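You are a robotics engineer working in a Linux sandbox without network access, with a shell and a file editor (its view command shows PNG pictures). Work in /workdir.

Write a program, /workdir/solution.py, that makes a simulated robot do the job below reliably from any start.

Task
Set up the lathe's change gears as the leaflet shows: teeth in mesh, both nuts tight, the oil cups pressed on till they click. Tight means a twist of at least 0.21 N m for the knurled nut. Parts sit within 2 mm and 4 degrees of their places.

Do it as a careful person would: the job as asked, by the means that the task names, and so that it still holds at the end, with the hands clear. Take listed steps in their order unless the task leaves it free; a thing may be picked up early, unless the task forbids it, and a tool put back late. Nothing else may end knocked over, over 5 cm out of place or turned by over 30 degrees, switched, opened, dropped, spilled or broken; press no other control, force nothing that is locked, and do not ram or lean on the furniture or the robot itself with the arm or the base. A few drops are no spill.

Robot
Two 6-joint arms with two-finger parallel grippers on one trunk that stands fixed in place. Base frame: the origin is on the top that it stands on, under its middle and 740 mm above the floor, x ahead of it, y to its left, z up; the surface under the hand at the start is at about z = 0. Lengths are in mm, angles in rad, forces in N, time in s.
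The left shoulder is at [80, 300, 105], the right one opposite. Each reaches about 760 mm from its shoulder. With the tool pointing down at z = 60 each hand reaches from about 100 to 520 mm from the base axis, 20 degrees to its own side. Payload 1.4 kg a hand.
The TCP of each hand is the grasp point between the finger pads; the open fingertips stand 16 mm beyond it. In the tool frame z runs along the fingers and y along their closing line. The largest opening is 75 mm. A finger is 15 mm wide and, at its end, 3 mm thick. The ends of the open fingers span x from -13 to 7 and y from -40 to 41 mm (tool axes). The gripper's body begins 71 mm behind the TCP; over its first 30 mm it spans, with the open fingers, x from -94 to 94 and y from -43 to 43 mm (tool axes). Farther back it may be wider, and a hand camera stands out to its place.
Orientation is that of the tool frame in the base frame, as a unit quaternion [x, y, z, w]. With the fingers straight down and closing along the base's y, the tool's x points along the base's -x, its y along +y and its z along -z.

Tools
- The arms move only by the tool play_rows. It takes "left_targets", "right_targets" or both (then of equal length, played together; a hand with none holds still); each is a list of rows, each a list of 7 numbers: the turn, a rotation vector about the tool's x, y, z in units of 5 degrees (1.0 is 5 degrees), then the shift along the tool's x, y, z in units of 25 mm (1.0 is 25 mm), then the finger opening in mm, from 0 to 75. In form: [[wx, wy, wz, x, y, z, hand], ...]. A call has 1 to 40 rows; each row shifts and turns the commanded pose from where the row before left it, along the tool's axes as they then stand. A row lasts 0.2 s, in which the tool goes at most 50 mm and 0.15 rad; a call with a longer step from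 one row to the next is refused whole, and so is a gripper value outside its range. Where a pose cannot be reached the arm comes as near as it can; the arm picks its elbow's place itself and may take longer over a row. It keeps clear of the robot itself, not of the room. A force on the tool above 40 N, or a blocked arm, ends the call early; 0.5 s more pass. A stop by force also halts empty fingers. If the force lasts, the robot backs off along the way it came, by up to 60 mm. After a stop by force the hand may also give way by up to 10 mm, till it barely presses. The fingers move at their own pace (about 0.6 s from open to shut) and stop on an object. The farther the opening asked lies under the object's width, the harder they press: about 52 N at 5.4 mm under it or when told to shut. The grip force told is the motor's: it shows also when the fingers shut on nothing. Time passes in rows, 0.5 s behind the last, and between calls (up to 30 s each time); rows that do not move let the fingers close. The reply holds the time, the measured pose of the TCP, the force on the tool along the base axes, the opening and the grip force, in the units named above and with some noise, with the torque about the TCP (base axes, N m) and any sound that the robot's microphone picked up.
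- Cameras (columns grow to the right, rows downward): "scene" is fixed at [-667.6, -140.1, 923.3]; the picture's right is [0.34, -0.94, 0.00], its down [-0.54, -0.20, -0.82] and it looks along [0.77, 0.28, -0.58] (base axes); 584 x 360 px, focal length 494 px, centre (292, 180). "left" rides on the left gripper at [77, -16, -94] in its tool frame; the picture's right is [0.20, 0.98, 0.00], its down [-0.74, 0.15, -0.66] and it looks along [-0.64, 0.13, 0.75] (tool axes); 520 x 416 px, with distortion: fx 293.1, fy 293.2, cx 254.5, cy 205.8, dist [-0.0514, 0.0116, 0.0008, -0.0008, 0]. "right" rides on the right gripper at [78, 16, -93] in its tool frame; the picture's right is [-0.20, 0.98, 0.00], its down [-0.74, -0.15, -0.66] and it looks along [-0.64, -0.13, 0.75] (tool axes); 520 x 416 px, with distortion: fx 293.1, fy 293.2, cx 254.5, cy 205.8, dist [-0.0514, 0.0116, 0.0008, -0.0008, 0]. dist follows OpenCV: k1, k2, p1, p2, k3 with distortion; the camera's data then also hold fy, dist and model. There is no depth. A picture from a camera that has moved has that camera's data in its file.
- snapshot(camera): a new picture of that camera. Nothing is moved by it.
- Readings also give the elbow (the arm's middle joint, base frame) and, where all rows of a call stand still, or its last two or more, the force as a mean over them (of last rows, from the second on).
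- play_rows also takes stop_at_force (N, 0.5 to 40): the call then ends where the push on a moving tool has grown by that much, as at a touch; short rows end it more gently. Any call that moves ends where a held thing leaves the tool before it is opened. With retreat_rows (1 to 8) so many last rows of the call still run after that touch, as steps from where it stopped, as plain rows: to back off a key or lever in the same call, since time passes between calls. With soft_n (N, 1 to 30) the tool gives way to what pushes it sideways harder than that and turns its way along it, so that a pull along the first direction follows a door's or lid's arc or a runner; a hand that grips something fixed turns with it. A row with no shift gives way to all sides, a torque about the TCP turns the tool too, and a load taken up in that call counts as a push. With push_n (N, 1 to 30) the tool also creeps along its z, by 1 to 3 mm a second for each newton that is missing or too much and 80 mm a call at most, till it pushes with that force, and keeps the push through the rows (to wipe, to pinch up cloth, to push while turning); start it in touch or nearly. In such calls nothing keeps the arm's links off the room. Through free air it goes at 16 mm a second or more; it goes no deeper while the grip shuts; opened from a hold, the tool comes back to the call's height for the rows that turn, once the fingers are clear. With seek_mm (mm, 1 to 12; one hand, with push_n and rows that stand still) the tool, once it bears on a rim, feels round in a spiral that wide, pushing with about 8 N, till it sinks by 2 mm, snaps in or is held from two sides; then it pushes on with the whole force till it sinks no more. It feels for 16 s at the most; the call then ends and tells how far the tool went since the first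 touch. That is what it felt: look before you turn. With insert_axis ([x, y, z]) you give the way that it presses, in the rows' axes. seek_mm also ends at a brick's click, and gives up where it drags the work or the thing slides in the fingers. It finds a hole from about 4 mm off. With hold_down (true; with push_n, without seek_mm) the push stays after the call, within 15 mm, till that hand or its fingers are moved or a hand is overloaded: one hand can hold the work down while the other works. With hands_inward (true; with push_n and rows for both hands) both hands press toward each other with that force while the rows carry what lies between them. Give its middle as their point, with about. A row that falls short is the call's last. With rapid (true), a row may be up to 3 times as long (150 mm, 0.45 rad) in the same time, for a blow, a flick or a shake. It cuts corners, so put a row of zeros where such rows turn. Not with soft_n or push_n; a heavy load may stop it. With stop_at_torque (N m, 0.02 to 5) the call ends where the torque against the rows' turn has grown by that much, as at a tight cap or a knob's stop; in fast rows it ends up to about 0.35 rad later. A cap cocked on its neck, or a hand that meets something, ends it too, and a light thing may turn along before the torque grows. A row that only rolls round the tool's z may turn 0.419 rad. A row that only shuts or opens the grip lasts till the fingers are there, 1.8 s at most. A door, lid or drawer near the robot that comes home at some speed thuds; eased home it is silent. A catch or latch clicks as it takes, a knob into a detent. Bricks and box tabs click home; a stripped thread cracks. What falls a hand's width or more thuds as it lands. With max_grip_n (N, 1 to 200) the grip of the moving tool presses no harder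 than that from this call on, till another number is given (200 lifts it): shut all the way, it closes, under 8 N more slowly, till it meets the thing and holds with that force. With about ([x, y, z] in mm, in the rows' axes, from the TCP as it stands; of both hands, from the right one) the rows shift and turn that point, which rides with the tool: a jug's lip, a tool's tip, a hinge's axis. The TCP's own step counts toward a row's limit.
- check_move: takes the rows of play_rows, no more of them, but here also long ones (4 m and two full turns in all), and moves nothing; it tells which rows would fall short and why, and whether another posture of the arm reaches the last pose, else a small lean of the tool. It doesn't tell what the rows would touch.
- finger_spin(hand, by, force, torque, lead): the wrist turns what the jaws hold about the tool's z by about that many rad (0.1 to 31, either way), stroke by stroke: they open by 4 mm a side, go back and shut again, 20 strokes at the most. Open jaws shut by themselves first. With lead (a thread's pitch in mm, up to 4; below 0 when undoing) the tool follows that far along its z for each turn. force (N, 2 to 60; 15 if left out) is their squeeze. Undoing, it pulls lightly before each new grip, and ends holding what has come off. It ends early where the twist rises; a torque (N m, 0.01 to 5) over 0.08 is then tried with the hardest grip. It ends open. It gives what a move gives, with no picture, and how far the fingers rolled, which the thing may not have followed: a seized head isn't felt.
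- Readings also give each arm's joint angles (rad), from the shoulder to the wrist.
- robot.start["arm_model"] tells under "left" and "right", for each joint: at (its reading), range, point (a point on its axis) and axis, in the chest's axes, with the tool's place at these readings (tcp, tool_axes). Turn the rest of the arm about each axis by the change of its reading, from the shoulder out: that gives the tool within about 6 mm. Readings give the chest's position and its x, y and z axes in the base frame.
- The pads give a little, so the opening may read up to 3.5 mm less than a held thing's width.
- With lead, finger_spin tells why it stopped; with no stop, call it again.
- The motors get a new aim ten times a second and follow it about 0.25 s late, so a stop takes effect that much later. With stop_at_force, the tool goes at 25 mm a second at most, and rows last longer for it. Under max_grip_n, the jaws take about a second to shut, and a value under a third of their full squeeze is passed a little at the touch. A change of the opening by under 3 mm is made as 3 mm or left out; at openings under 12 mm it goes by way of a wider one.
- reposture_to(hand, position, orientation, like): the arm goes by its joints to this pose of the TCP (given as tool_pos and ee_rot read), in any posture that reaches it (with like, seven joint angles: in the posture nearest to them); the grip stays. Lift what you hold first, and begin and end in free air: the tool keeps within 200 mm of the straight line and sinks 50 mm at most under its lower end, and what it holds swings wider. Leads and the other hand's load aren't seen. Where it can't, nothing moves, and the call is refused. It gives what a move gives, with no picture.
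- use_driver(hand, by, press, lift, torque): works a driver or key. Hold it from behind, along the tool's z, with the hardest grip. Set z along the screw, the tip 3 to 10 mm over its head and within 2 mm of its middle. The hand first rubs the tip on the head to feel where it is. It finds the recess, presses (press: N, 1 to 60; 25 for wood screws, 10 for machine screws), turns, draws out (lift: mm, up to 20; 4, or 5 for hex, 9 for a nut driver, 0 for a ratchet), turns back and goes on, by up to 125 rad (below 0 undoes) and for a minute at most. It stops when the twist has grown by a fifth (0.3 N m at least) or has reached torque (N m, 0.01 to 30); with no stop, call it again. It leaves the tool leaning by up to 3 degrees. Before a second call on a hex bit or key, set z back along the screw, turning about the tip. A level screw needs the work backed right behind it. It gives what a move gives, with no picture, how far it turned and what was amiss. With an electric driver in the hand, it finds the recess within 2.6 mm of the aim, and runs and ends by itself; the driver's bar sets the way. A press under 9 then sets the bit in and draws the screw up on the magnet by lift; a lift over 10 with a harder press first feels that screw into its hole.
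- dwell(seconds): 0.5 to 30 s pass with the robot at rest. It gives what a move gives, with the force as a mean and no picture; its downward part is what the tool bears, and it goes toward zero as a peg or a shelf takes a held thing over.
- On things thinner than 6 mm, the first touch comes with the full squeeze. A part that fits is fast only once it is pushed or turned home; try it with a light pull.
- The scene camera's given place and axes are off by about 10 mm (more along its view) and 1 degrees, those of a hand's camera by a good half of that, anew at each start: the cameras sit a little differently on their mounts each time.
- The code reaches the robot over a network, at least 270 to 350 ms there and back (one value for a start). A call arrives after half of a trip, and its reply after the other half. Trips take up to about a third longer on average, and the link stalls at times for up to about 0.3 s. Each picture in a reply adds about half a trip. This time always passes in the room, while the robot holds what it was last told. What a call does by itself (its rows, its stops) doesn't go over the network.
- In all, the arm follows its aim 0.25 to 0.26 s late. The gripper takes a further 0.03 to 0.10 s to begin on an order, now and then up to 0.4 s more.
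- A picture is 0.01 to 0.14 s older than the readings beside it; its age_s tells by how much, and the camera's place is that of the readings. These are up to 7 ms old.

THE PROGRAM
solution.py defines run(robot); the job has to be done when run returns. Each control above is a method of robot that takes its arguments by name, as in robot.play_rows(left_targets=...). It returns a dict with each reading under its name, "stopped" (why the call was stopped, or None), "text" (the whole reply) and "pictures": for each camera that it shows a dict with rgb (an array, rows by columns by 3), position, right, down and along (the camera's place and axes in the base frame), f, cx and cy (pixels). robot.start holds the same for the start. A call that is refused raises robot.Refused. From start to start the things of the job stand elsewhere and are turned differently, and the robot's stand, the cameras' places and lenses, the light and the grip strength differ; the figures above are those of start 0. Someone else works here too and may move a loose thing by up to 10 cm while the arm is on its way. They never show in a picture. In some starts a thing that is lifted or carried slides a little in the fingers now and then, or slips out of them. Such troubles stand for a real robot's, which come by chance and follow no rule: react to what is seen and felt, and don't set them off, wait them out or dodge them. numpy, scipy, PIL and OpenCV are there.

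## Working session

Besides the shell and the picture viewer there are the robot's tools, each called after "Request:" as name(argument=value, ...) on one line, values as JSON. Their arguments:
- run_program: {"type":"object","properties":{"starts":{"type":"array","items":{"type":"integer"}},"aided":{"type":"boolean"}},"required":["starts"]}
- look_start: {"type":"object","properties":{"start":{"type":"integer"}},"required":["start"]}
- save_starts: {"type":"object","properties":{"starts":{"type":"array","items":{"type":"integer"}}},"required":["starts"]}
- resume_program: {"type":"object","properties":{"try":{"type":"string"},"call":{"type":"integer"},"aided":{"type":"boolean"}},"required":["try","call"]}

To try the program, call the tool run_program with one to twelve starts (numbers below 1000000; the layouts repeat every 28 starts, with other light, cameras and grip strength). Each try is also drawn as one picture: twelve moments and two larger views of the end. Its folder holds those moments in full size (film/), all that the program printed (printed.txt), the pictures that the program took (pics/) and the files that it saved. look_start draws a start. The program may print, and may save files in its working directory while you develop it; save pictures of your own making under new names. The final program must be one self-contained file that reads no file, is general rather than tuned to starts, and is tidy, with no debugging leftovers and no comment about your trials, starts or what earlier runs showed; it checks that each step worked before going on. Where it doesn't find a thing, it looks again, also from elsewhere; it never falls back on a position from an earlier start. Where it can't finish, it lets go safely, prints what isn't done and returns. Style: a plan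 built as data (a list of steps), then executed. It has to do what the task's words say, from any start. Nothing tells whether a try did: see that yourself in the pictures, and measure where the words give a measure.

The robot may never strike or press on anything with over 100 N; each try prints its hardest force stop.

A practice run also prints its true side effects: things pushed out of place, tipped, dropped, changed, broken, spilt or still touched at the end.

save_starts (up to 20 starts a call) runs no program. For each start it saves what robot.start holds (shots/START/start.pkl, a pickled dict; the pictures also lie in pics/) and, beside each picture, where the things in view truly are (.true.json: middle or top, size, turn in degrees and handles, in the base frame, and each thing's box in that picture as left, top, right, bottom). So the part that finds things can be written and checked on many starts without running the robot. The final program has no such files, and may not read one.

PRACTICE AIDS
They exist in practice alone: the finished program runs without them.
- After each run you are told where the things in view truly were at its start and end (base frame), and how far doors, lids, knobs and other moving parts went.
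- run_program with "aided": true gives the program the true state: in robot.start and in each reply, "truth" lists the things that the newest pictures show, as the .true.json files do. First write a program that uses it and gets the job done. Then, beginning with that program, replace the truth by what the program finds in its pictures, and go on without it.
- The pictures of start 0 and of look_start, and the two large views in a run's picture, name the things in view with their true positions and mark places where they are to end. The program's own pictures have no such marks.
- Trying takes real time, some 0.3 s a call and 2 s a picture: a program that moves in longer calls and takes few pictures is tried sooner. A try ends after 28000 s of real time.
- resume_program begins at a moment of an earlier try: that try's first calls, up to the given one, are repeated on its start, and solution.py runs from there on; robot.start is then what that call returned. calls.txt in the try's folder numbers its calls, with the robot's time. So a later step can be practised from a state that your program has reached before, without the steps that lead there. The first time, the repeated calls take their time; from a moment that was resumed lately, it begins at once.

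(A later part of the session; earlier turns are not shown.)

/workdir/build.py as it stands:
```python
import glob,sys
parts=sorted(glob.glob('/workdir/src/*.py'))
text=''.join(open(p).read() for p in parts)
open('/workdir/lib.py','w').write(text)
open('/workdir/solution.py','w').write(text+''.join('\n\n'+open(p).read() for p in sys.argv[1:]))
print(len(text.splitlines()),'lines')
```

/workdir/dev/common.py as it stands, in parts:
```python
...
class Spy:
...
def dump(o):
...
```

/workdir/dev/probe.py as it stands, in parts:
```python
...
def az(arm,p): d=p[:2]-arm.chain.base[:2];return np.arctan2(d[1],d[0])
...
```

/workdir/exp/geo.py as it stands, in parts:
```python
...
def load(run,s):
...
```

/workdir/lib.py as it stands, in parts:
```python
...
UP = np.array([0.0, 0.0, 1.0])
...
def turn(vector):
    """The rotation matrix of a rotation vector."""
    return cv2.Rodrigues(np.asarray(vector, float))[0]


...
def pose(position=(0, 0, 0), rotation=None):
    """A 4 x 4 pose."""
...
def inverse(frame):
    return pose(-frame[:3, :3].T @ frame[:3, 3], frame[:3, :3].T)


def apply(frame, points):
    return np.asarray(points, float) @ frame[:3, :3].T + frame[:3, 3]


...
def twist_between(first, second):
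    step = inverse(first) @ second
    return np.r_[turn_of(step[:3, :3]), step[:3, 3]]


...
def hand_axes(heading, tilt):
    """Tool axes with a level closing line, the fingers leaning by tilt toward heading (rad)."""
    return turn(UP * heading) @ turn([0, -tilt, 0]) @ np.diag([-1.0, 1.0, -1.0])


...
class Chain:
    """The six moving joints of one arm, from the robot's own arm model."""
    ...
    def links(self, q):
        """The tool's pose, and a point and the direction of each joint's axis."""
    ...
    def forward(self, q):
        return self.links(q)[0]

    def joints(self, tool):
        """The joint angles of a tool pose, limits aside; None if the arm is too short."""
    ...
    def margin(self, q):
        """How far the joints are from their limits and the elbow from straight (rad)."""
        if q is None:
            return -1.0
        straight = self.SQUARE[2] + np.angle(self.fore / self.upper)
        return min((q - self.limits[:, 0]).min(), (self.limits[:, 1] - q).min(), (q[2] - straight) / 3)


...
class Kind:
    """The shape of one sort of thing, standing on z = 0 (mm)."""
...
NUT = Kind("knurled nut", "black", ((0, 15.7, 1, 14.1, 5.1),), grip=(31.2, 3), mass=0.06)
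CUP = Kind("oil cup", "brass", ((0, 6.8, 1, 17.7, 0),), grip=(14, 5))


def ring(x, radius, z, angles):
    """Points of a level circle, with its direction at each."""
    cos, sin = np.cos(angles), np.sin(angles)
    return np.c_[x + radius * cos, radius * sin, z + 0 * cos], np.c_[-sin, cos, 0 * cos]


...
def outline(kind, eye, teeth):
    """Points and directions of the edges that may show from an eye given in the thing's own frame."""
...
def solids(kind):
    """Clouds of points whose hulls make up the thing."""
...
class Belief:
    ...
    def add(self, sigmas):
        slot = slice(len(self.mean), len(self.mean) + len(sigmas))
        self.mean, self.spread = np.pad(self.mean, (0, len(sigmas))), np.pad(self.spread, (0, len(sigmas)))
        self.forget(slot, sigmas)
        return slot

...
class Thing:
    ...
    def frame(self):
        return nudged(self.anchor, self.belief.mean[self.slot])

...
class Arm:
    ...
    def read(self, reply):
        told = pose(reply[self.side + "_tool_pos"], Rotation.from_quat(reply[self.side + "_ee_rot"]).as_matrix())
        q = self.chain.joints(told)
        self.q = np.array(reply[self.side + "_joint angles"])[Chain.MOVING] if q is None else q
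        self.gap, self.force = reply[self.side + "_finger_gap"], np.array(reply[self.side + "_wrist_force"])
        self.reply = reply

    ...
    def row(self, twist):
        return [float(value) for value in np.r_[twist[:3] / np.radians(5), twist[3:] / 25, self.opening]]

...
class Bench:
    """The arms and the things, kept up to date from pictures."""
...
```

Request:
resume_program(try="runs/030_start1", call=246, aided=true)

```text
start 1: the program ran to its end; ended at 441 s after 30 calls; force stops 0; side effects: cg plate is still touched; picture: runs/039_start1/film.png
truly, at the start (base frame, mm): gear plate middle [373.0, 145.0, 53.0], turned -136.0 degrees; flanged bushing middle [698.0, 240.0, 26.0], turned 18.0 degrees; flanged bushing middle [488.0, 394.0, 26.0], turned 90.0 degrees; flanged bushing middle [332.0, 235.0, 26.0], turned -139.0 degrees; small steel gear middle [380.0, 431.0, 12.0], turned -176.0 degrees; large iron gear middle [218.0, 14.0, 14.0], turned -133.0 degrees; small brass gear middle [524.0, 455.0, 12.0], turned -97.0 degrees; large fiber gear middle [576.0, 257.0, 12.0], turned 66.0 degrees; spacer middle [160.0, -152.0, 12.0], turned -51.0 degrees; spacer middle [268.0, -72.0, 12.0], turned 105.0 degrees; tie bar middle [479.0, 115.0, 19.0], turned -135.0 degrees; knurled nut middle [268.0, 287.0, 7.0], turned -116.0 degrees; knurled nut middle [116.0, 201.0, 7.0], turned 177.0 degrees; oil cup middle [433.0, 311.0, 9.0], turned 85.0 degrees; oil cup middle [280.0, 176.0, 9.0], turned -20.0 degrees; oil cup middle [185.0, 191.0, 9.0], turned -174.0 degrees
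truly, at the end (base frame, mm): gear plate middle [373.0, 145.0, 53.0], turned -136.0 degrees; flanged bushing middle [334.0, 106.0, 44.0], turned -8.0 degrees; flanged bushing middle [379.0, 150.0, 44.0], turned 52.0 degrees; flanged bushing middle [424.0, 194.0, 44.0], turned -140.0 degrees; small steel gear middle [424.0, 194.0, 33.0], turned 134.0 degrees; large iron gear middle [218.0, 14.0, 14.0], turned -133.0 degrees; small brass gear middle [524.0, 455.0, 12.0], turned -97.0 degrees; large fiber gear middle [584.0, 256.0, 12.0], turned 66.0 degrees; spacer middle [160.0, -152.0, 12.0], turned -51.0 degrees; spacer middle [333.0, 106.0, 69.0], turned 130.0 degrees; tie bar middle [479.0, 115.0, 19.0], turned -135.0 degrees; thick washer middle [391.0, 26.0, 17.0], turned -135.0 degrees; thick washer middle [350.0, -11.0, 17.0], turned -127.0 degrees; knurled nut middle [268.0, 287.0, 7.0], turned -116.0 degrees; knurled nut middle [116.0, 201.0, 7.0], turned 177.0 degrees; oil cup middle [433.0, 311.0, 9.0], turned 85.0 degrees
0.0, 28.0]}, {'name': 'small brass gear', 'centre': [524.0, 455.0, 12.0], 'size': [45.0, 45.0, 24.0], 'yaw': -97.0, 'tilt': 0, 'foot_top_z': [0.0, 24.0]}, {'name': 'large fiber gear', 'centre': [584.0, 256.0, 12.0], 'size': [90.0, 90.0, 24.0], 'yaw': 66.0, 'tilt': 0, 'foot_top_z': [0.0, 24.0]}, {'name': 'spacer', 'centre': [160.0, -152.0, 12.0], 'size': [27.0, 27.0, 24.0], 'yaw': -51.0, 'tilt': 0, 'foot_top_z': [0.0, 24.0]}, {'name': 'spacer', 'centre': [333.0, 106.0, 69.0], 'size': [27.0, 27.0, 24.0], 'yaw': 130.0, 'tilt': 3, 'foot_top_z': [56.0, 82.0]}, {'name': 'tie bar', 'centre': [479.0, 115.0, 19.0], 'size': [160.0, 24.0, 8.0], 'yaw': -135.0, 'tilt': 0, 'foot_top_z': [15.0, 23.0]}, {'name': 'knurled nut', 'centre': [268.0, 287.0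, 7.0], 'size': [31.0, 31.0, 14.0], 'yaw': -116.0, 'tilt': 0, 'foot_top_z': [0.0, 14.0]}, {'name': 'knurled nut', 'centre': [116.0, 201.0, 7.0], 'size': [31.0, 31.0, 14.0], 'yaw': 177.0, 'tilt': 0, 'foot_top_z': [0.0, 14.0]}, {'name': 'oil cup', 'centre': [433.0, 311.0, 9.0], 'size': [15.0, 15.0, 18.0], 'yaw': 85.0, 'tilt': 0, 'foot_top_z': [0.0, 18.0]}, {'name': 'oil cup', 'centre': [280.0, 176.0, 9.0], 'size': [15.0, 15.0, 18.0], 'yaw': -20.0, 'tilt': 0, 'foot_top_z': [0.0, 18.0]}, {'name': 'oil cup', 'centre': [185.0, 191.0, 9.0], 'size': [15.0, 15.0, 18.0], 'yaw': -174.0, 'tilt': 0, 'foot_top_z': [0.0, 18.0]}]}
press 0N>86.8/0.2 1N>78.6/0.3 1N>78.2/0.8 5N>77.5/0.8 8N>77.1/0.8 8N>77.1/0.7
    at [-0.6  0.6 77.1] lean 0.7 yaw 90.6 F [ 1.1 -0.7 11.5] lag [ -5.8   2.4 -26.2] None
[('iron', 14.0, -133.0), ('bras', 12.0, -97.0)]
== checkpoint on dogs 260
at [ 0.1 -1.  78.3] lean 0.1 yaw 68.6 F [ 3.8 -2.4   0.04 None [('iron', 14.0, -133.0), ('bras', 12.0, -97.0)]
at [ 0.5  0.2 78.2] lean 0.4 yaw 46.2 F [ 4.4 -2.    0.07 None [('iron', 14.0, -133.0), ('bras', 12.0, -97.0)]
at [ 1.1  1.  78.1] lean 0.4 yaw 23.9 F [ 3.7 -2.4   0.08 None [('iron', 14.0, -133.0), ('bras', 12.0, -97.0)]
at [ 1.7  0.8 78.1] lean 0.4 yaw 1.6 F [ 3.3 -1.3   0.05 None [('iron', 14.0, -133.0), ('bras', 12.0, -97.0)]
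at [ 1.9 -0.4 77.9] lean 0.3 yaw -20.6 F [ 2.1 -1.6   0.06 None [('iron', 14.0, -133.0), ('bras', 12.0, -97.0)]
at [ 1.4 -2.5 77.3] lean 0.2 yaw -43.0 F [-4.2  2.1 - 0.05 None [('iron', 14.0, -133.0), ('bras', 12.0, -97.0)]
at [ 1.4 -3.6 77.4] lean 0.2 yaw -65.5 F [-5.4  2.9 - 0.06 None [('iron', 14.0, -133.0), ('bras', 12.0, -97.0)]
at [ 0.9 -3.9 77.5] lean 0.3 yaw -87.7 F [-4.5  3.3 - 0.05 None [('iron', 14.0, -133.0), ('bras', 12.0, -97.0)]
```

```bash
cd /workdir && grep -H "== checkpoint" runs/02[3-9]*/printed.txt runs/03*/printed.txt; head -c 1500 runs/039_start1/printed.txt; python - <<'E'
import pickle,glob
for f in sorted(glob.glob('runs/02[2-9]*/ck_*.pkl')+glob.glob('runs/03[0-2]*/ck_*.pkl')):
    d=pickle.load(open(f,'rb'));a=d['arms'][0];print(f,a['held'] and a['held']['kind'],[k[0][1][:5] for k in d['fitted']],a['reply']['left_tool_pos'])
E
```

```text
runs/024_start1/printed.txt:== checkpoint x 232
runs/025_start1/printed.txt:== checkpoint held 238
runs/027_start3/printed.txt:== checkpoint before bushingA 8
runs/027_start3/printed.txt:== checkpoint over A 21
runs/027_start3/printed.txt:== checkpoint before steel gearA 29
runs/027_start3/printed.txt:== checkpoint over A 52
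runs/027_start3/printed.txt:== checkpoint stuck 68
runs/030_start1/printed.txt:== checkpoint over B 246
runs/030_start1/printed.txt:== checkpoint brass down 260
runs/030_start1/printed.txt:== checkpoint before spacerA 262
runs/030_start1/printed.txt:== checkpoint over A 273
runs/030_start1/printed.txt:== checkpoint before fiber gearC 285
runs/030_start1/printed.txt:== checkpoint over C 298
runs/030_start1/printed.txt:== checkpoint stuck 314
runs/032_start1/printed.txt:== checkpoint before bar 311
runs/032_start1/printed.txt:== checkpoint bar held 319
runs/032_start1/printed.txt:== checkpoint bar over 327
runs/032_start1/printed.txt:== checkpoint bar down 340
runs/032_start1/printed.txt:== checkpoint before washer 343
runs/033_start1/printed.txt:== checkpoint washer over 353
runs/033_start1/printed.txt:== checkpoint washer over 378
runs/033_start1/printed.txt:== checkpoint before nut 391
runs/034_start1/printed.txt:== checkpoint before nut 391
runs/034_start1/printed.txt:== checkpoint nut over 407
runs/034_start1/printed.txt:== checkpoint nut down 416
runs/035_start1/printed.txt:== checkpoint spun 422
runs/036_start1/printed.txt:== checkpoint tight 463
runs/037_start1/printed.txt:== checkpoint cup over C 485
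runs/037_start1/printed.txt:== checkpoint cup over B 520
runs/039_start1/printed.txt:== checkpoint on dogs 260
range -2.300000000000003 0.8999999999999857 [('iron', 14.0, -133.0), ('bras', 12.0, -97.0)]
{'stopped': None, 'text': 'every row is in reach', 'every row is in reach': '', 'truth': [{'name': 'gear plate', 'centre': [373.0, 145.0, 53.0], 'size': [225.0, 114.0, 106.0], 'yaw': -136.0, 'tilt': 0, 'foot_top_z': [0.0, 106.0]}, {'name': 'flanged bushing', 'centre': [334.0, 106.0, 44.0], 'size': [27.0, 27.0, 51.0], 'yaw': -8.0, 'tilt': 0, 'foot_top_z': [18.0, 69.0]}, {'name': 'flanged bushing', 'centre': [379.0, 150.0, 44.0], 'size': [27.0, 27.0, 51.0], 'yaw': 52.0, 'tilt': 0, 'foot_top_z': [18.0, 69.0]}, {'name': 'flanged bushing', 'centre': [424.0, 194.0, 44.0], 'size': [27.0, 27.0, 51.0], 'yaw': -140.0, 'tilt': 0, 'foot_top_z': [18.0, 69.0]}, {'name': 'small steel gear', 'centre': [424.0, 194.0, 33.0], 'size': [50.0, 49.0, 24.0], 'yaw': 134.0, 'tilt': 0, 'foot_top_z': [21.0, 45.0]}, {'name': 'large iron gear', 'centre': [218.0, 14.0, 14.0], 'size': [85.0, 85.0, 28.0], 'yaw': -133.0, 'tilt': 0, 'foot_top_z': [0.0, 28.0]}, {'name': 'small brass gear', 'centre': [524.0, 455.0, 12.0], 'size': [45.0, 45.0, 24.0], 'yaw': -97.0, 'tilt': 0, 'foot_top_z': [0.0, 24.0]}, {'name': 'large fiber gear', 'centre': [584.0, 256.0, 12.0], 'size': [90.0, 90.0, 24.0], 'yaw': 66.0, 'tilt': 0, 'foot_top_z': [0.0, 24.0]}, {'name': 'spacer', 'centre': [160.0, -152.0, 12.0], 'size': [27.0, 27.0, 24.0], 'yaw': -51.0, 'tilt': 0, 'foot_top_z': [0.0, 24.0]}, {'name': 'spacer', 'centre': [333.0, 106.0, 69.0], 'runs/024_start1/ck_232.pkl None ['bushi', 'bushi', 'bushi', 'steel', 'space', 'iron '] [519.6, 457.2, 62.8]
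runs/025_start1/ck_238.pkl ('@kind', 'brass gear') ['bushi', 'bushi', 'bushi', 'steel', 'space', 'iron '] [523.2, 454.0, 54.9]
runs/027_start3/ck_21.pkl ('@kind', 'bushing') [] [427.4, 227.6, 148.7]
runs/027_start3/ck_29.pkl None ['bushi'] [428.8, 226.0, 114.1]
runs/027_start3/ck_52.pkl ('@kind', 'steel gear') ['bushi'] [426.6, 227.4, 135.2]
runs/027_start3/ck_68.pkl ('@kind', 'steel gear') ['bushi'] [430.8, 226.6, 69.4]
runs/027_start3/ck_8.pkl None [] [367.0, 183.0, 136.8]
runs/030_start1/ck_246.pkl ('@kind', 'brass gear') ['bushi', 'bushi', 'bushi', 'steel', 'space', 'iron '] [378.2, 149.1, 128.3]
runs/030_start1/ck_260.pkl ('@kind', 'brass gear') ['bushi', 'bushi', 'bushi', 'steel', 'space', 'iron '] [378.9, 149.9, 75.8]
runs/030_start1/ck_262.pkl None ['bushi', 'bushi', 'bushi', 'steel', 'space', 'iron ', 'brass'] [378.9, 149.6, 125.4]
runs/030_start1/ck_273.pkl ('@kind', 'spacer') ['bushi', 'bushi', 'bushi', 'steel', 'space', 'iron ', 'brass'] [422.5, 193.1, 133.2]
runs/030_start1/ck_285.pkl None ['bushi', 'bushi', 'bushi', 'steel', 'space', 'iron ', 'brass', 'space'] [424.3, 192.4, 120.9]
runs/030_start1/ck_298.pkl ('@kind', 'fiber gear') ['bushi', 'bushi', 'bushi', 'steel', 'space', 'iron ', 'brass', 'space'] [332.3, 106.9, 139.6]
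runs/030_start1/ck_314.pkl ('@kind', 'fiber gear') ['bushi', 'bushi', 'bushi', 'steel', 'space', 'iron ', 'brass', 'space'] [335.4, 104.5, 98.3]
runs/032_start1/ck_311.pkl None ['bushi', 'bushi', 'bushi', 'steel', 'space', 'iron ', 'brass', 'space', 'fiber'] [336.0, 105.7, 126.4]
runs/032_start1/ck_319.pkl ('@kind', 'tie bar') ['bushi', 'bushi', 'bushi', 'steel', 'space', 'iron ', 'brass', 'space', 'fiber'] [478.6, 113.9, 53.1]
runs/032_start1/ck_327.pkl ('@kind', 'tie bar') ['bushi', 'bushi', 'bushi', 'steel', 'space', 'iron ', 'brass', 'space', 'fiber'] [378.5, 149.3, 126.8]
runs/032_start1/ck_340.pkl ('@kind', 'tie bar') ['bushi', 'bushi', 'bushi', 'steel', 'space', 'iron ', 'brass', 'space', 'fiber'] [379.2, 148.6, 89.4]
runs/032_start1/ck_343.pkl None ['bushi', 'bushi', 'bushi', 'steel', 'space', 'iron ', 'brass', 'space', 'fiber', 'tie b'] [381.6, 147.6, 128.1]
```

```bash
cd /workdir
python - <<'E'
import pickle,numpy as np,cv2
np.set_printoptions(suppress=True,precision=0,linewidth=200)
A=pickle.load(open('allt.pkl','rb'))
for L in sorted(A):
    T=list(A[L].values());g=lambda n:[t for t in T if t['name']==n]
    p=g('gear plate')[0];s=1 if L not in(9,13) else -1;base=np.array([60,300*s])
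    pol=lambda t:(int(np.hypot(*(np.array(t['centre'][:2])-base))),int(np.degrees(np.arctan2(t['centre'][1]-base[1],t['centre'][0]-base[0]))))
    oth=[(t['name'][:8],t['centre'][:2],t['size']) for t in T if t['name'] in('leaflet','gear grease tin') or 'carton' in t['name'] or 'box' in t['name']]
    P=[t for t in T if t['centre'][2]<30 and t['name']!='gear plate']
    rr=[pol(t) for t in P]
    print(L,'plate',p['centre'][:2],p['yaw'],pol(p),'n',len(P),'r',min(r for r,a in rr),max(r for r,a in rr),'az',min(a for r,a in rr),max(a for r,a in rr),[(o[0][:4],[int(v) for v in o[1]]) for o in oth])
print({t['name']:t['size'] for L in A for t in A[L].values()})
ims=[]
for n in (5,13,20,26):
    s=pickle.load(open(f'shots/{n}/start.pkl','rb'))['pictures']
    ims.append(np.hstack([s['scene']['rgb']]+[cv2.resize(s[c]['rgb'][::-1,::-1],(450,360)) for c in('left','right')]))
cv2.imwrite('view/a.png',np.vstack(ims)[:,:,::-1])
E
```

```text
0 plate [372.0, 169.0] -139.0 (338, -22) n 17 r 129 556 az -60 30 [('gear', [269, -410])]
1 plate [373.0, 145.0] -136.0 (349, -26) n 17 r 113 640 az -77 22 []
2 plate [367.0, 154.0] -134.0 (339, -25) n 15 r 188 555 az -82 40 []
3 plate [380.0, 175.0] -135.0 (343, -21) n 15 r 163 605 az -71 28 []
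4 plate [299.0, 173.0] -137.0 (270, -27) n 15 r 142 522 az -99 23 []
5 plate [386.0, 190.0] -135.0 (344, -18) n 15 r 146 632 az -75 25 []
6 plate [382.0, 163.0] -135.0 (349, -23) n 15 r 146 650 az -64 26 []
7 plate [380.0, 175.0] -135.0 (343, -21) n 15 r 143 583 az -75 28 []
8 plate [382.0, 164.0] -134.0 (349, -22) n 15 r 192 567 az -76 22 []
9 plate [402.0, -187.0] -44.0 (360, 18) n 15 r 248 594 az -24 85 []
10 plate [347.0, 134.0] -133.0 (331, -30) n 15 r 152 595 az -92 27 []
11 plate [287.0, 195.0] -135.0 (250, -24) n 15 r 113 538 az -78 39 []
12 plate [362.0, 197.0] -130.0 (319, -18) n 15 r 117 644 az -78 26 []
13 plate [336.0, -126.0] -47.0 (326, 32) n 15 r 176 509 az -15 94 []
14 plate [381.0, 196.0] -151.0 (337, -17) n 15 r 170 621 az -68 26 []
15 plate [374.0, 172.0] -140.0 (339, -22) n 15 r 94 579 az -78 9 []
16 plate [255.0, 38.0] -131.0 (326, -53) n 15 r 159 492 az -102 20 []
17 plate [239.0, 104.0] -135.0 (265, -47) n 15 r 135 520 az -110 23 []
18 plate [379.0, 203.0] -137.0 (333, -16) n 15 r 94 623 az -79 30 []
19 plate [388.0, 163.0] -136.0 (355, -22) n 15 r 136 628 az -82 25 []
20 plate [260.0, 318.0] 136.0 (200, 5) n 15 r 135 578 az -80 30 []
21 plate [374.0, 163.0] -140.0 (342, -23) n 15 r 123 665 az -70 30 []
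22 plate [380.0, 208.0] -118.0 (332, -16) n 15 r 132 641 az -85 38 []
23 plate [355.0, 168.0] -138.0 (323, -24) n 15 r 193 655 az -83 30 []
24 plate [340.0, 168.0] -140.0 (309, -25) n 15 r 138 584 az -68 32 []
25 plate [370.0, 186.0] -124.0 (330, -20) n 15 r 189 541 az -79 24 []
26 plate [354.0, 155.0] -139.0 (327, -26) n 15 r 100 644 az -69 26 []
27 plate [379.0, 174.0] -137.0 (342, -21) n 15 r 168 619 az -72 30 []
{'gear plate': [225.0, 114.0, 106.0], 'flanged bushing': [27.0, 27.0, 51.0], 'small steel gear': [50.0, 49.0, 24.0], 'large iron gear': [85.0, 85.0, 28.0], 'small brass gear': [45.0, 45.0, 24.0], 'large fiber gear': [90.0, 90.0, 24.0], 'spacer': [27.0, 27.0, 24.0], 'tie bar': [160.0, 24.0, 8.0], 'thick washer': [25.0, 25.0, 4.0], 'knurled nut': [31.0, 31.0, 14.0], 'oil cup': [15.0, 15.0, 18.0], 'gear grease tin': [87.0, 87.0, 85.0]}
```

View /workdir/view/a.png

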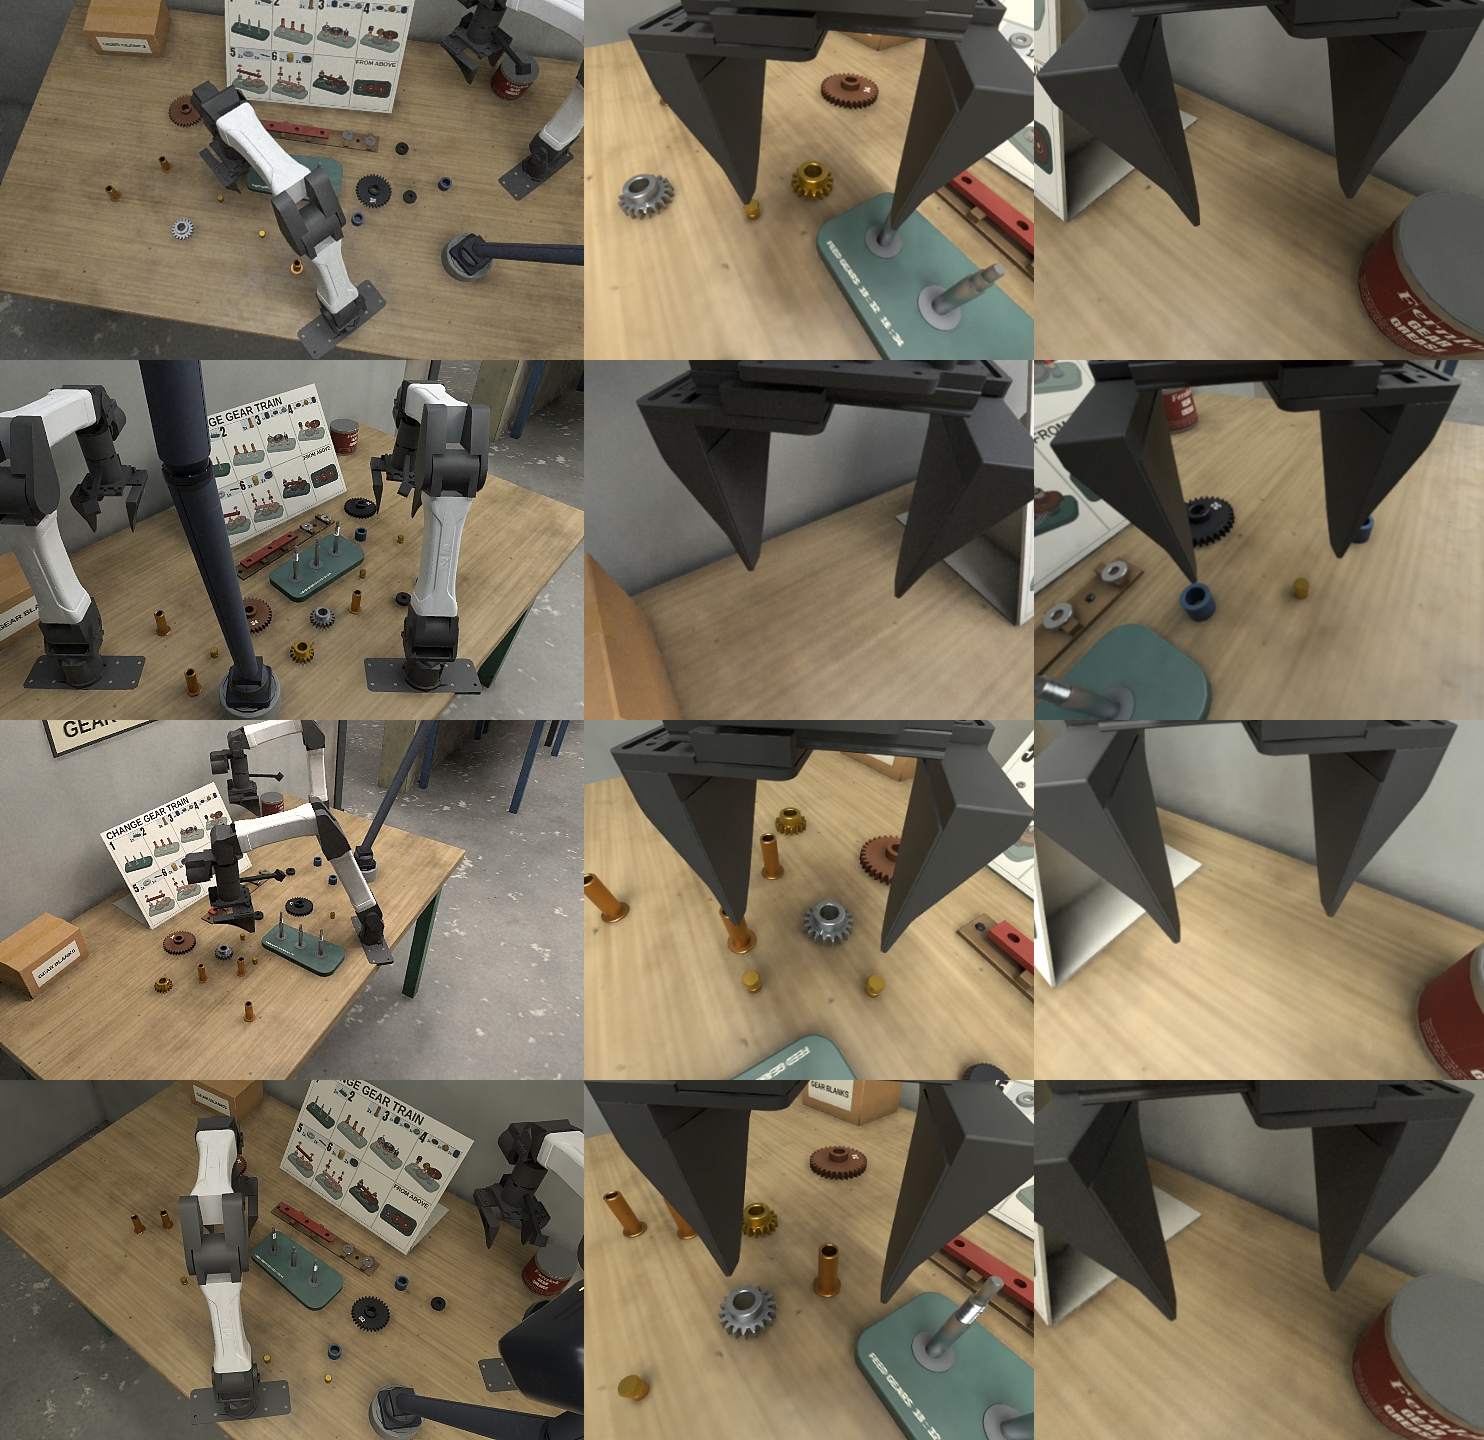

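```bash
cd /workdir && python - <<'E'
import pickle,numpy as np
for n in range(28):
    s=pickle.load(open(f'shots/{n}/start.pkl','rb'));print(n,np.round(s['left_tool_pos']),np.round(s['right_tool_pos']),np.round(s['pictures']['scene']['position']),end=' | ' if n%2==0 else '\n')
E
cat > dev/t2.py <<'E'
def run(robot):
    globals()['CAP']=900
    b=Bench(Spy(robot));arm=b.arms[0];ch=arm.chain;texts=set();out=[]
    def ok(tool):
        q=ch.joints(tool)
        if ch.margin(q)<.02: return None
        mid=ch.forward(ch.joints(pose(ch.base*[1,1,0]+turn(UP*q[0]*ch.signs[0])@[230,0,150],hand_axes(q[0]*ch.signs[0],.1))))
        ts=[ch.forward(arm.command),mid,tool]
        r=arm.robot.check_move(left_targets=[arm.row(twist_between(a,c)) for a,c in zip(ts,ts[1:])]);g='every row' in r['text']
        if len(texts)<4 and r['text'] not in texts: texts.add(r['text']);print(r['text'][:400])
        out.append((q,g,r['text']));return g
    arm.opening=50
    def edge(f,lo,hi):
        if not ok(f(hi)): return 'x'
        for i in range(5):
            m=(lo+hi)/2
            if ok(f(m)): hi=m
            else: lo=m
        return int(hi) if ch.margin(ch.joints(f(lo)))>=.02 else f'{int(hi)}j'
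    for z in (22,140):
        for h in (0,.8,1.5,2.0):
            print('base z',z,'h',h,[(t,edge(lambda r:pose((60+r,300,z),hand_axes(h,t)),40,300)) for t in (-.6,-.3,0,.22,.6)])
    for z in (22,140):
        for name,d in (('front',(1,0)),('side',(0,1)),('diag',(.7,-.7))):
            def f(r,t):
                p=np.array([d[0]*r,d[1]*r,z]);return pose(p,hand_axes(az(arm,p),t))
            print('pole',z,name,[(t,edge(lambda r:f(r,t),20,200 if name!='side' else 120)) for t in (.22,.6)])
    pickle.dump(out,open('keep.pkl','wb'))
E
python build.py dev/common.py dev/probe.py dev/tw.py dev/t2.py
```

```text
0 [397. 294. 117.] [ 306. -295.  125.] [-668. -140.  923.] | 1 [397. 294. 117.] [ 307. -296.  125.] [378. 969. 742.]
2 [396. 295. 118.] [ 388. -218.  122.] [-657.   66.  943.] | 3 [398. 294. 135.] [ 311. -295.  182.] [-361.  -46.  676.]
4 [398. 293. 128.] [ 310. -294.  183.] [-418. -162.  652.] | 5 [398. 294. 117.] [ 306. -295.  125.] [  17.  467. 1104.]
6 [398. 294. 118.] [ 307. -296.  125.] [-384.   59.  678.] | 7 [398. 294. 117.] [ 306. -296.  124.] [-195. -143.  908.]
8 [398. 294. 116.] [ 389. -220.  122.] [-654.  135.  767.] | 9 [388. 220. 124.] [ 398. -295.  122.] [-269.  165.  684.]
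10 [397. 294. 120.] [ 306. -294.  127.] [  89.  439. 1034.] | 11 [398. 294. 117.] [ 299. -242.  125.] [357. 966. 827.]
12 [399. 296. 119.] [ 306. -296.  125.] [ 307. 1150.  385.] | 13 [306. 295. 144.] [ 398. -296.  123.] [-422.  -71.  702.]
14 [206. 623. 114.] [ 306. -295.  125.] [624. 972. 745.] | 15 [398. 294. 126.] [ 299. -243.  126.] [-237. -177.  782.]
16 [397. 295. 124.] [ 311. -294.  182.] [-426. -134.  762.] | 17 [398. 295. 109.] [ 310. -295.  293.] [-553.  184.  751.]
18 [399. 295. 124.] [ 306. -295.  125.] [-343. -177.  725.] | 19 [184. 528. 117.] [ 307. -295.  125.] [498. 999. 711.]
20 [397. 294. 118.] [ 307. -296.  125.] [ 459. 1271.  959.] | 21 [395. 294. 119.] [ 306. -295.  125.] [-695. -138.  880.]
22 [206. 622. 109.] [ 388. -220.  122.] [627. 933. 694.] | 23 [398. 295. 115.] [ 388. -220.  123.] [-317. -232.  677.]
24 [189. 526. 117.] [ 306. -295.  131.] [451. 926. 906.] | 25 [398. 294. 118.] [ 306. -295.  125.] [-471.  100.  695.]
26 [397. 295. 117.] [ 306. -295.  125.] [-225.  227.  948.] | 27 [398. 294. 111.] [ 388. -220.  124.] [544. 969. 728.]
823 lines
```

Request:
run_program(starts=[1])

```text
start 1: the program ran to its end; ended at 78 s after 216 calls; force stops 0; side effects: none; picture: runs/040_start1/film.png
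truly, at the start (base frame, mm): gear plate middle [373.0, 145.0, 53.0], turned -136.0 degrees; flanged bushing middle [698.0, 240.0, 26.0], turned 18.0 degrees; flanged bushing middle [488.0, 394.0, 26.0], turned 90.0 degrees; flanged bushing middle [332.0, 235.0, 26.0], turned -139.0 degrees; small steel gear middle [380.0, 431.0, 12.0], turned -176.0 degrees; large iron gear middle [218.0, 14.0, 14.0], turned -133.0 degrees; small brass gear middle [524.0, 455.0, 12.0], turned -97.0 degrees; large fiber gear middle [576.0, 257.0, 12.0], turned 66.0 degrees; spacer middle [160.0, -152.0, 12.0], turned -51.0 degrees; spacer middle [268.0, -72.0, 12.0], turned 105.0 degrees; tie bar middle [479.0, 115.0, 19.0], turned -135.0 degrees; knurled nut middle [268.0, 287.0, 7.0], turned -116.0 degrees; knurled nut middle [116.0, 201.0, 7.0], turned 177.0 degrees; oil cup middle [433.0, 311.0, 9.0], turned 85.0 degrees; oil cup middle [280.0, 176.0, 9.0], turned -20.0 degrees; oil cup middle [185.0, 191.0, 9.0], turned -174.0 degrees
truly, at the end (base frame, mm): gear plate middle [373.0, 145.0, 53.0], turned -136.0 degrees; flanged bushing middle [698.0, 240.0, 26.0], turned 18.0 degrees; flanged bushing middle [488.0, 394.0, 26.0], turned 90.0 degrees; flanged bushing middle [332.0, 235.0, 26.0], turned -139.0 degrees; small steel gear middle [380.0, 431.0, 12.0], turned -176.0 degrees; large iron gear middle [218.0, 14.0, 14.0], turned -133.0 degrees; small brass gear middle [524.0, 455.0, 12.0], turned -97.0 degrees; large fiber gear middle [576.0, 257.0, 12.0], turned 66.0 degrees; spacer middle [160.0, -152.0, 12.0], turned -51.0 degrees; spacer middle [268.0, -72.0, 12.0], turned 105.0 degrees; tie bar middle [479.0, 115.0, 19.0], turned -135.0 degrees; knurled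 nut middle [268.0, 287.0, 7.0], turned -116.0 degrees; knurled nut middle [116.0, 201.0, 7.0], turned 177.0 degrees; oil cup middle [433.0, 311.0, 9.0], turned 85.0 degrees; oil cup middle [280.0, 176.0, 9.0], turned -20.0 degrees; oil cup middle [185.0, 191.0, 9.0], turned -174.0 degrees
every row is in reach
left hand would fall short: row 2 (row 2: the arm would meet the robot's body; short by 31.0 mm and 0.07 rad; no clear posture reaches the last pose from here; it does with the tool turned by [0.0, 0.262, 0.0] rad about the base axes)
left hand would fall short: row 2 (row 2: the arm would meet the robot's body; short by 12.0 mm and 0.035 rad; no clear posture reaches the last pose from here; it does with the tool turned by [-0.175, 0.192, 0.052] rad about the base axes)
left hand would fall short: row 2 (row 2: the arm would meet the robot's body; short by 61.0 mm and 0.035 rad; no clear posture reaches the last pose from here; it does with the tool turned by [0.0, 0.524, 0.0] rad about the base axes)
base z 22 h 0 [(-0.6, 'x'), (-0.3, 129), (0, 170), (0.22, 194), (0.6, 210)]
base z 22 h 0.8 [(-0.6, 72), (-0.3, 72), (0, 105), (0.22, 121), (0.6, 129)]
base z 22 h 1.5 [(-0.6, 113), (-0.3, 129), (0, 137), (0.22, 137), (0.6, 129)]
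base z 22 h 2.0 [(-0.6, 145), (-0.3, 145), (0, 145), (0.22, 145), (0.6, 'x')]
base z 140 h 0 [(-0.6, 'x'), (-0.3, 'x'), (0, '96j'), (0.22, '72j'), (0.6, 137)]
base z 140 h 0.8 [(-0.6, 'x'), (-0.3, 'x'), (0, '105j'), (0.22, '88j'), (0.6, '113j')]
base z 140 h 1.5 [(-0.6, '210j'), (-0.3, '153j'), (0, '129j'), (0.22, '137j'), (0.6, '210j')]
base z 140 h 2.0 [(-0.6, '153j'), (-0.3, '145j'), (0, '153j'), (0.22, '202j'), (0.6, 'x')]
pole 22 front [(0.22, 110), (0.6, 110)]
pole 22 side [(0.22, 'x'), (0.6, 'x')]
pole 22 diag [(0.22, 121), (0.6, 126)]
pole 140 front [(0.22, 53), (0.6, 53)]
pole 140 side [(0.22, 'x'), (0.6, 'x')]
pole 140 diag [(0.22, 70), (0.6, 76)]
```

```bash
cd /workdir
git mv 2>/dev/null; mv src/06_bench.py src/07_bench.py
python - <<'E'
import re
p='src/02_kit.py';s=open(p).read()
s=s.replace('''def ring(x, radius, z, angles):''','''LEAFLET = Kind("leaflet", "white", slab=(-40, 0, (-213, 150, 0.1), (213, 150, 0.1)))
LEAFLET_LEAN = pose((0, 75, 130), turn([np.radians(60), 0, 0]))     # the sheet, from the middle of its foot
RACK_TOP = 15.0
RIB = Kind("rib of the rack", "", slab=(0, RACK_TOP, (-6, 23, 0.1), (6, 23, 0.1)))


def ring(x, radius, z, angles):''').replace('''grip=(14, 5))


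LEAFLET''','''grip=(14, 5))
LEAFLET''')
open(p,'w').write(s)
E
cat > src/06_room.py <<'E'


# ---------------------------------------------------------------- room to move

def balls_along(start, end, radius):
    """A row of overlapping balls: x, y, z, radius."""
    count = int(np.linalg.norm(np.subtract(end, start)) / (1.3 * radius)) + 2
    return np.c_[np.linspace(start, end, count), np.full(count, radius)]


# Sections of a finger: z, half thickness, far edge, near edge.
FINGER_SECTIONS = ((14, 1.8, -7, 7), (8, 2.3, -12, 8), (1, 2.7, -18, 9), (-7, 3.2, -24, 9), (-16, 4.5, -31, 9),
                   (-27, 6.5, -39, 9), (-40, 9, -49, 10), (-60, 13, -95, 10))
FINGER_BALLS = np.vstack([balls_along((far + half, half, z), (near - half, half, z), half)
                          for z, half, far, near in FINGER_SECTIONS])
BODY_BALLS = np.vstack([balls_along((-74, y, -92), (-5, y, -92), 23) for y in (-21, 21)]
                       + [balls_along((-44, 0, -115), (-44, 0, -185), 31)])
CAMERA_BALLS = np.vstack([[(85, 16, -103, 21)], balls_along((0, 0, -125), (72, 14, -118), 13)])


def hand_balls(gap, camera_side):
    """The hand in its own frame. Parts far from the fingertips are less sure, and so made larger."""
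    finger = FINGER_BALLS + [0, gap / 2, 0, 0]
    balls = np.vstack([finger, finger * [1, -1, 1, 1], BODY_BALLS, CAMERA_BALLS * [1, camera_side, 1, 1]])
    balls[:, 3] += 0.05 * (14 - balls[:, 2])
    return balls


def placed(frame, balls):
    return np.c_[apply(frame, balls[:, :3]), balls[:, 3]]


def thing_balls(kind):
    points = outline(kind, UP * 1000, teeth=False)[0][::2] if kind.slab else np.vstack(solids(kind))
    return np.c_[points, np.full(len(points), 2.0)]


def blocks_of(kind, frame):
    """A thing as rounded blocks: the frame of the middle, then three half sides and the corner radius."""
    blocks = [(frame @ pose((x, 0, (top + bottom) / 2)), (0, 0, (top - bottom) / 2, radius))
              for x, radius, bottom, top, _ in kind.rounds if top > bottom]
    if kind.slab:
        bottom, top, (_, _, corner), (length, width, _) = kind.slab
        blocks.append((frame @ pose(UP * (top + bottom) / 2), (length - corner, width - corner, (top - bottom) / 2, corner)))
    return blocks


class Room:
    """The table and the blocks that stand on it."""

    def __init__(self, blocks):
        self.inward = np.array([inverse(frame)[:3] for frame, _ in blocks])
        self.sizes = np.array([size for _, size in blocks], float)

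    def clearance(self, balls):
        """The least distance between the balls and the blocks."""
        local = self.inward[:, :, :3] @ balls[:, :3].T + self.inward[:, :, 3:]
        beyond = np.abs(local) - self.sizes[:, :3, None]
        sideways = np.hypot(*np.maximum(beyond[:, :2], 0).swapaxes(0, 1)) - self.sizes[:, 3:]
        return (np.hypot(np.maximum(sideways, 0), np.maximum(beyond[:, 2], 0)) - balls[:, 3]).min()
E
python build.py && cat > exp/t_keep.py <<'E'
import sys;sys.path.insert(0,'/workdir')
from lib import *
import pickle
np.set_printoptions(suppress=True,precision=1,linewidth=200)
s=pickle.load(open('shots/1/start.pkl','rb'));ch=Chain(s['arm_model']['left'],np.array(s['chest position']))
print(ch.limits.T,ch.links(ch.SQUARE)[1],ch.base)
K=pickle.load(open('runs/040_start1/keep.pkl','rb'));H=hand_balls(50,-1)
rows=[]
for q,g,t in K:
    T,P,A=ch.links(q);B=placed(T,H);near='base' if T[1,3]>280 else 'pole'
    c=np.array([60,300]) if near=='base' else np.zeros(2)
    d=np.linalg.norm(B[:,:2]-c,axis=1)-B[:,3];i=d.argmin()
    rows.append((near,g,round(d.min()),B[i,2].round(),H[i,:3],T[:3,3],q,t[27:75] if not g else ''))
for near in('base','pole'):
    R=[r for r in rows if r[0]==near]
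    print(near,'fails with greatest distance');[print(*r[2:]) for r in sorted([r for r in R if not r[1]],key=lambda r:-r[2])[:8]]
    print(near,'ok with least');[print(*r[2:]) for r in sorted([r for r in R if r[1]],key=lambda r:r[2])[:6]]
E
python exp/t_keep.py
```

```text
887 lines
[[-2.6 -1.5  0.  -1.5  0.  -2.1]
 [ 3.   2.1  3.1  1.5  3.1  2.1]] [[ 60.1 300.   64.1]
 [ 80.1 300.  105. ]
 [ 80.1 300.  369. ]
 [325.1 300.  429.1]
 [364.6 300.  355.1]
 [325.1 299.9 319.8]] [ 60.1 300.   64.1]
base fails with greatest distance
75 82.0 [ -3.  38. -60.] [189.3 300.   22. ] [-0.3 -0.5  2.6  1.   1.6  1.2]  row 2 (row 2: the arm would meet the robot's bo
74 81.0 [ -3.  38. -60.] [189.3 300.   22. ] [-0.1 -0.5  2.6  1.   1.8  1.4]  row 2 (row 2: the arm would meet the robot's bo
71 78.0 [ -3.  38. -60.] [181.2 300.   22. ] [-0.6 -0.3  2.6  1.   1.3  0.9]  row 2 (row 2: the arm would meet the robot's bo
71 69.0 [-34.6  38.  -60. ] [197.5 299.9  22. ] [-0.7 -0.5  2.7  1.   1.3  1.3]  row 2 (row 2: the arm would meet the robot's bo
71 82.0 [-50.4  38.  -60. ] [197.5 299.9  22. ] [-0.3 -0.5  2.6  1.1  1.6  1.7]  row 2 (row 2: the arm would meet the robot's bo
70 52.0 [-34.6  38.  -60. ] [197.5 300.   22. ] [-1.  -0.2  2.7  1.   1.1  1. ]  row 2 (row 2: the arm would meet the robot's bo
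70 95.0 [-66.2  38.  -60. ] [197.5 299.9  22. ] [-0.  -0.5  2.6  1.1  1.8  2. ]  row 2 (row 2: the arm would meet the robot's bo
67 82.0 [ -3.  38. -60.] [181.2 300.   22. ] [-0.3 -0.5  2.6  1.   1.6  1.2]  row 2 (row 2: the arm would meet the robot's bo
base ok with least
-11 222.0 [  85.  -16. -103.] [165. 300. 140.] [ 0.  -0.7  2.2  1.4  1.6  0. ] 
-10 248.0 [  43.2   -8.4 -120.8] [132.5 300.  140. ] [ 0.  -0.8  2.2  1.5  1.6  0. ] 
-8 177.0 [  85.  -16. -103.] [197.5 300.  140. ] [ 0.  -0.9  2.3  1.1  1.6  0. ] 
-7 243.0 [  85.  -16. -103.] [156.9 300.  140. ] [ 0.  -0.5  2.1  1.5  1.6  0. ] 
-1 243.0 [  85.  -16. -103.] [165. 300. 140.] [ 0.  -0.5  2.1  1.5  1.6  0. ] 
18 177.0 [  85.  -16. -103.] [230. 300. 140.] [ 0.  -0.8  2.3  1.   1.6  0. ] 
pole fails with greatest distance
63 118.0 [-82.  38. -60.] [  0. 120.  22.] [ 1.9 -0.7  2.8  0.5  1.6  0. ]  row 1, 2 (row 1: the arm would meet the robot's
63 236.0 [-82.  38. -60.] [  0. 120. 140.] [ 1.9 -0.7  2.3  1.   1.6  0. ]  row 1 (row 1: the arm would meet the robot's bo
49 81.0 [ -3. -38. -60.] [104.4  -0.   22. ] [1.4 0.2 2.1 0.7 1.6 0. ]  row 2 (row 2: the arm would meet the robot's bo
49 82.0 [-18.8 -38.  -60. ] [104.4  -0.   22. ] [ 1.4 -0.1  2.5  0.2  1.6  0. ]  row 2 (row 2: the arm would meet the robot's bo
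44 82.0 [-18.8 -38.  -60. ] [98.7 -0.  22. ] [ 1.4 -0.1  2.5  0.2  1.6  0. ]  row 2 (row 2: the arm would meet the robot's bo
43 81.0 [ -3. -38. -60.] [98.7 -0.  22. ] [1.4 0.2 2.1 0.7 1.6 0. ]  row 2 (row 2: the arm would meet the robot's bo
41 200.0 [ -44.    0. -185.] [ 84.9 -84.9  22. ] [1.5 0.2 2.1 0.2 1.6 0. ]  row 2 (row 2: the arm would meet the robot's bo
37 104.0 [  85.  -16. -103.] [ 80.9 -80.9  22. ] [1.5 0.4 1.7 0.8 1.6 0. ]  row 2 (row 2: the arm would meet the robot's bo
pole ok with least
0 203.0 [-18.8 -38.  -60. ] [ 53.7   0.  140. ] [1.6 0.1 1.7 1.2 1.6 0. ] 
0 209.0 [-34.6 -38.  -60. ] [ 53.7   0.  140. ] [ 1.6 -0.3  2.1  0.7  1.6  0. ] 
5 219.0 [ -5. -21. -92.] [ 53.4 -53.4 140. ] [ 1.6 -0.1  1.9  0.7  1.6  0. ] 
11 203.0 [-18.8 -38.  -60. ] [ 65.  -0. 140.] [1.6 0.1 1.7 1.2 1.6 0. ] 
11 209.0 [-34.6 -38.  -60. ] [ 65.  -0. 140.] [ 1.6 -0.3  2.1  0.7  1.6  0. ] 
14 219.0 [ -5. -21. -92.] [ 61.2 -61.3 140. ] [ 1.6 -0.   1.9  0.7  1.6  0. ] 
```

```bash
cd /workdir && cat > exp/t_keep.py <<'E'
import sys;sys.path.insert(0,'/workdir')
from lib import *
import pickle
np.set_printoptions(suppress=True,precision=1,linewidth=200)
s=pickle.load(open('shots/1/start.pkl','rb'));ch=Chain(s['arm_model']['left'],np.array(s['chest position']))
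K=pickle.load(open('runs/040_start1/keep.pkl','rb'))
import collections
print(collections.Counter(t.split('(row')[1][3:60].split(';')[0] for q,g,t in K if not g))
B=[(ch.forward(q),g,q,t) for q,g,t in K if ch.forward(q)[1,3]>280 and (g or 'row 1' not in t)]
for h,t in [(0,0),(.8,0),(1.5,0),(0,.22),(.8,.22),(2,-.6),(0,-.6),(.8,-.6)]:
    print(h,t,[(int(T[0,3]-60),g,tx[tx.find('short by'):][9:14]) for T,g,q,tx in B if T[2,3]<30 and np.allclose(T[:3,:3],hand_axes(h,t),atol=.01)])
A=pickle.load(open('allt.pkl','rb'))
for L in sorted(A):
    s=1 if L not in(9,13) else -1;base=np.array([60,300*s]);o=base*[1,-1]
    print(L,[(t['name'][-7:],[int(v) for v in t['centre'][:2]],int(np.hypot(*(t['centre'][:2]-base))),int(np.hypot(*(t['centre'][:2]-o)))) for t in A[L].values() if np.hypot(*(t['centre'][:2]-base))<150 or np.hypot(*t['centre'][:2])<150])
E
python exp/t_keep.py
```

```text
Counter({" the arm would meet the robot's body": 65})
0 0 [(299, True, ''), (169, True, ''), (104, False, '61.0 '), (137, False, '32.0 '), (153, False, '14.0 '), (161, False, '3.0 m')]
0.8 0 [(299, True, ''), (169, True, ''), (104, True, ''), (72, False, '28.0 '), (88, False, '14.0 '), (96, False, '6.0 m')]
1.5 0 [(299, True, ''), (169, True, ''), (104, False, '35.0 '), (137, True, ''), (121, False, '18.0 '), (129, False, '4.0 m')]
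0 0.22 [(299, True, ''), (169, False, '25.0 '), (234, True, ''), (202, True, ''), (186, False, '7.0 m'), (194, True, '')]
0.8 0.22 [(299, True, ''), (169, True, ''), (104, False, '12.0 '), (137, True, ''), (121, True, ''), (113, False, '5.0 m')]
2 -0.6 [(299, True, ''), (169, True, ''), (104, False, '66.0 '), (137, False, '12.0 '), (153, True, ''), (145, True, '')]
0 -0.6 []
0.8 -0.6 [(299, True, ''), (169, True, ''), (104, True, ''), (72, True, ''), (56, False, '25.0 '), (64, False, '8.0 m')]
0 [('oil cup', [124, 187], 129, 491)]
1 [('led nut', [116, 201], 113, 504)]
2 [('spacer', [107, -43], 346, 261)]
3 []
4 [('bushing', [150, 190], 142, 498), ('spacer', [-6, -105], 410, 205), ('led nut', [188, 235], 143, 550)]
5 [('bushing', [206, 315], 146, 632)]
6 [('on gear', [124, 168], 146, 472)]
7 [('bushing', [203, 314], 143, 630), ('on gear', [128, 44], 264, 350)]
8 [('led nut', [126, 34], 274, 340)]
9 [('bushing', [88, 38], 339, 263)]
10 [('led nut', [42, -77], 377, 223)]
11 [('led nut', [129, -47], 353, 262), ('oil cup', [173, 301], 113, 611), ('oil cup', [91, 154], 149, 455)]
12 [('bushing', [177, 315], 117, 626)]
13 [('bushing', [26, 101], 402, 201), ('ss gear', [101, -87], 216, 389), ('oil cup', [97, 75], 376, 228)]
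14 []
15 [('spacer', [111, 56], 249, 359), ('led nut', [153, 281], 94, 588)]
16 [('spacer', [13, -85], 387, 220), ('led nut', [104, 30], 273, 332), ('oil cup', [47, 88], 212, 388)]
17 [('bushing', [195, 243], 146, 559), ('on gear', [-89, -109], 435, 242), ('spacer', [56, 60], 240, 360), ('led nut', [139, -7], 317, 303), ('led nut', [96, 102], 201, 403), ('oil cup', [17, 171], 135, 472)]
18 [('led nut', [151, 276], 94, 583)]
19 [('spacer', [105, -43], 345, 260), ('led nut', [196, 293], 136, 608)]
20 [('spacer', [104, 25], 278, 327), ('oil cup', [146, 195], 135, 502)]
21 [('oil cup', [109, 187], 123, 489)]
22 [('led nut', [192, 299], 132, 613)]
23 []
24 [('oil cup', [198, 306], 138, 621)]
25 []
26 [('oil cup', [140, 239], 100, 544)]
27 [('spacer', [144, 39], 274, 349)]
```

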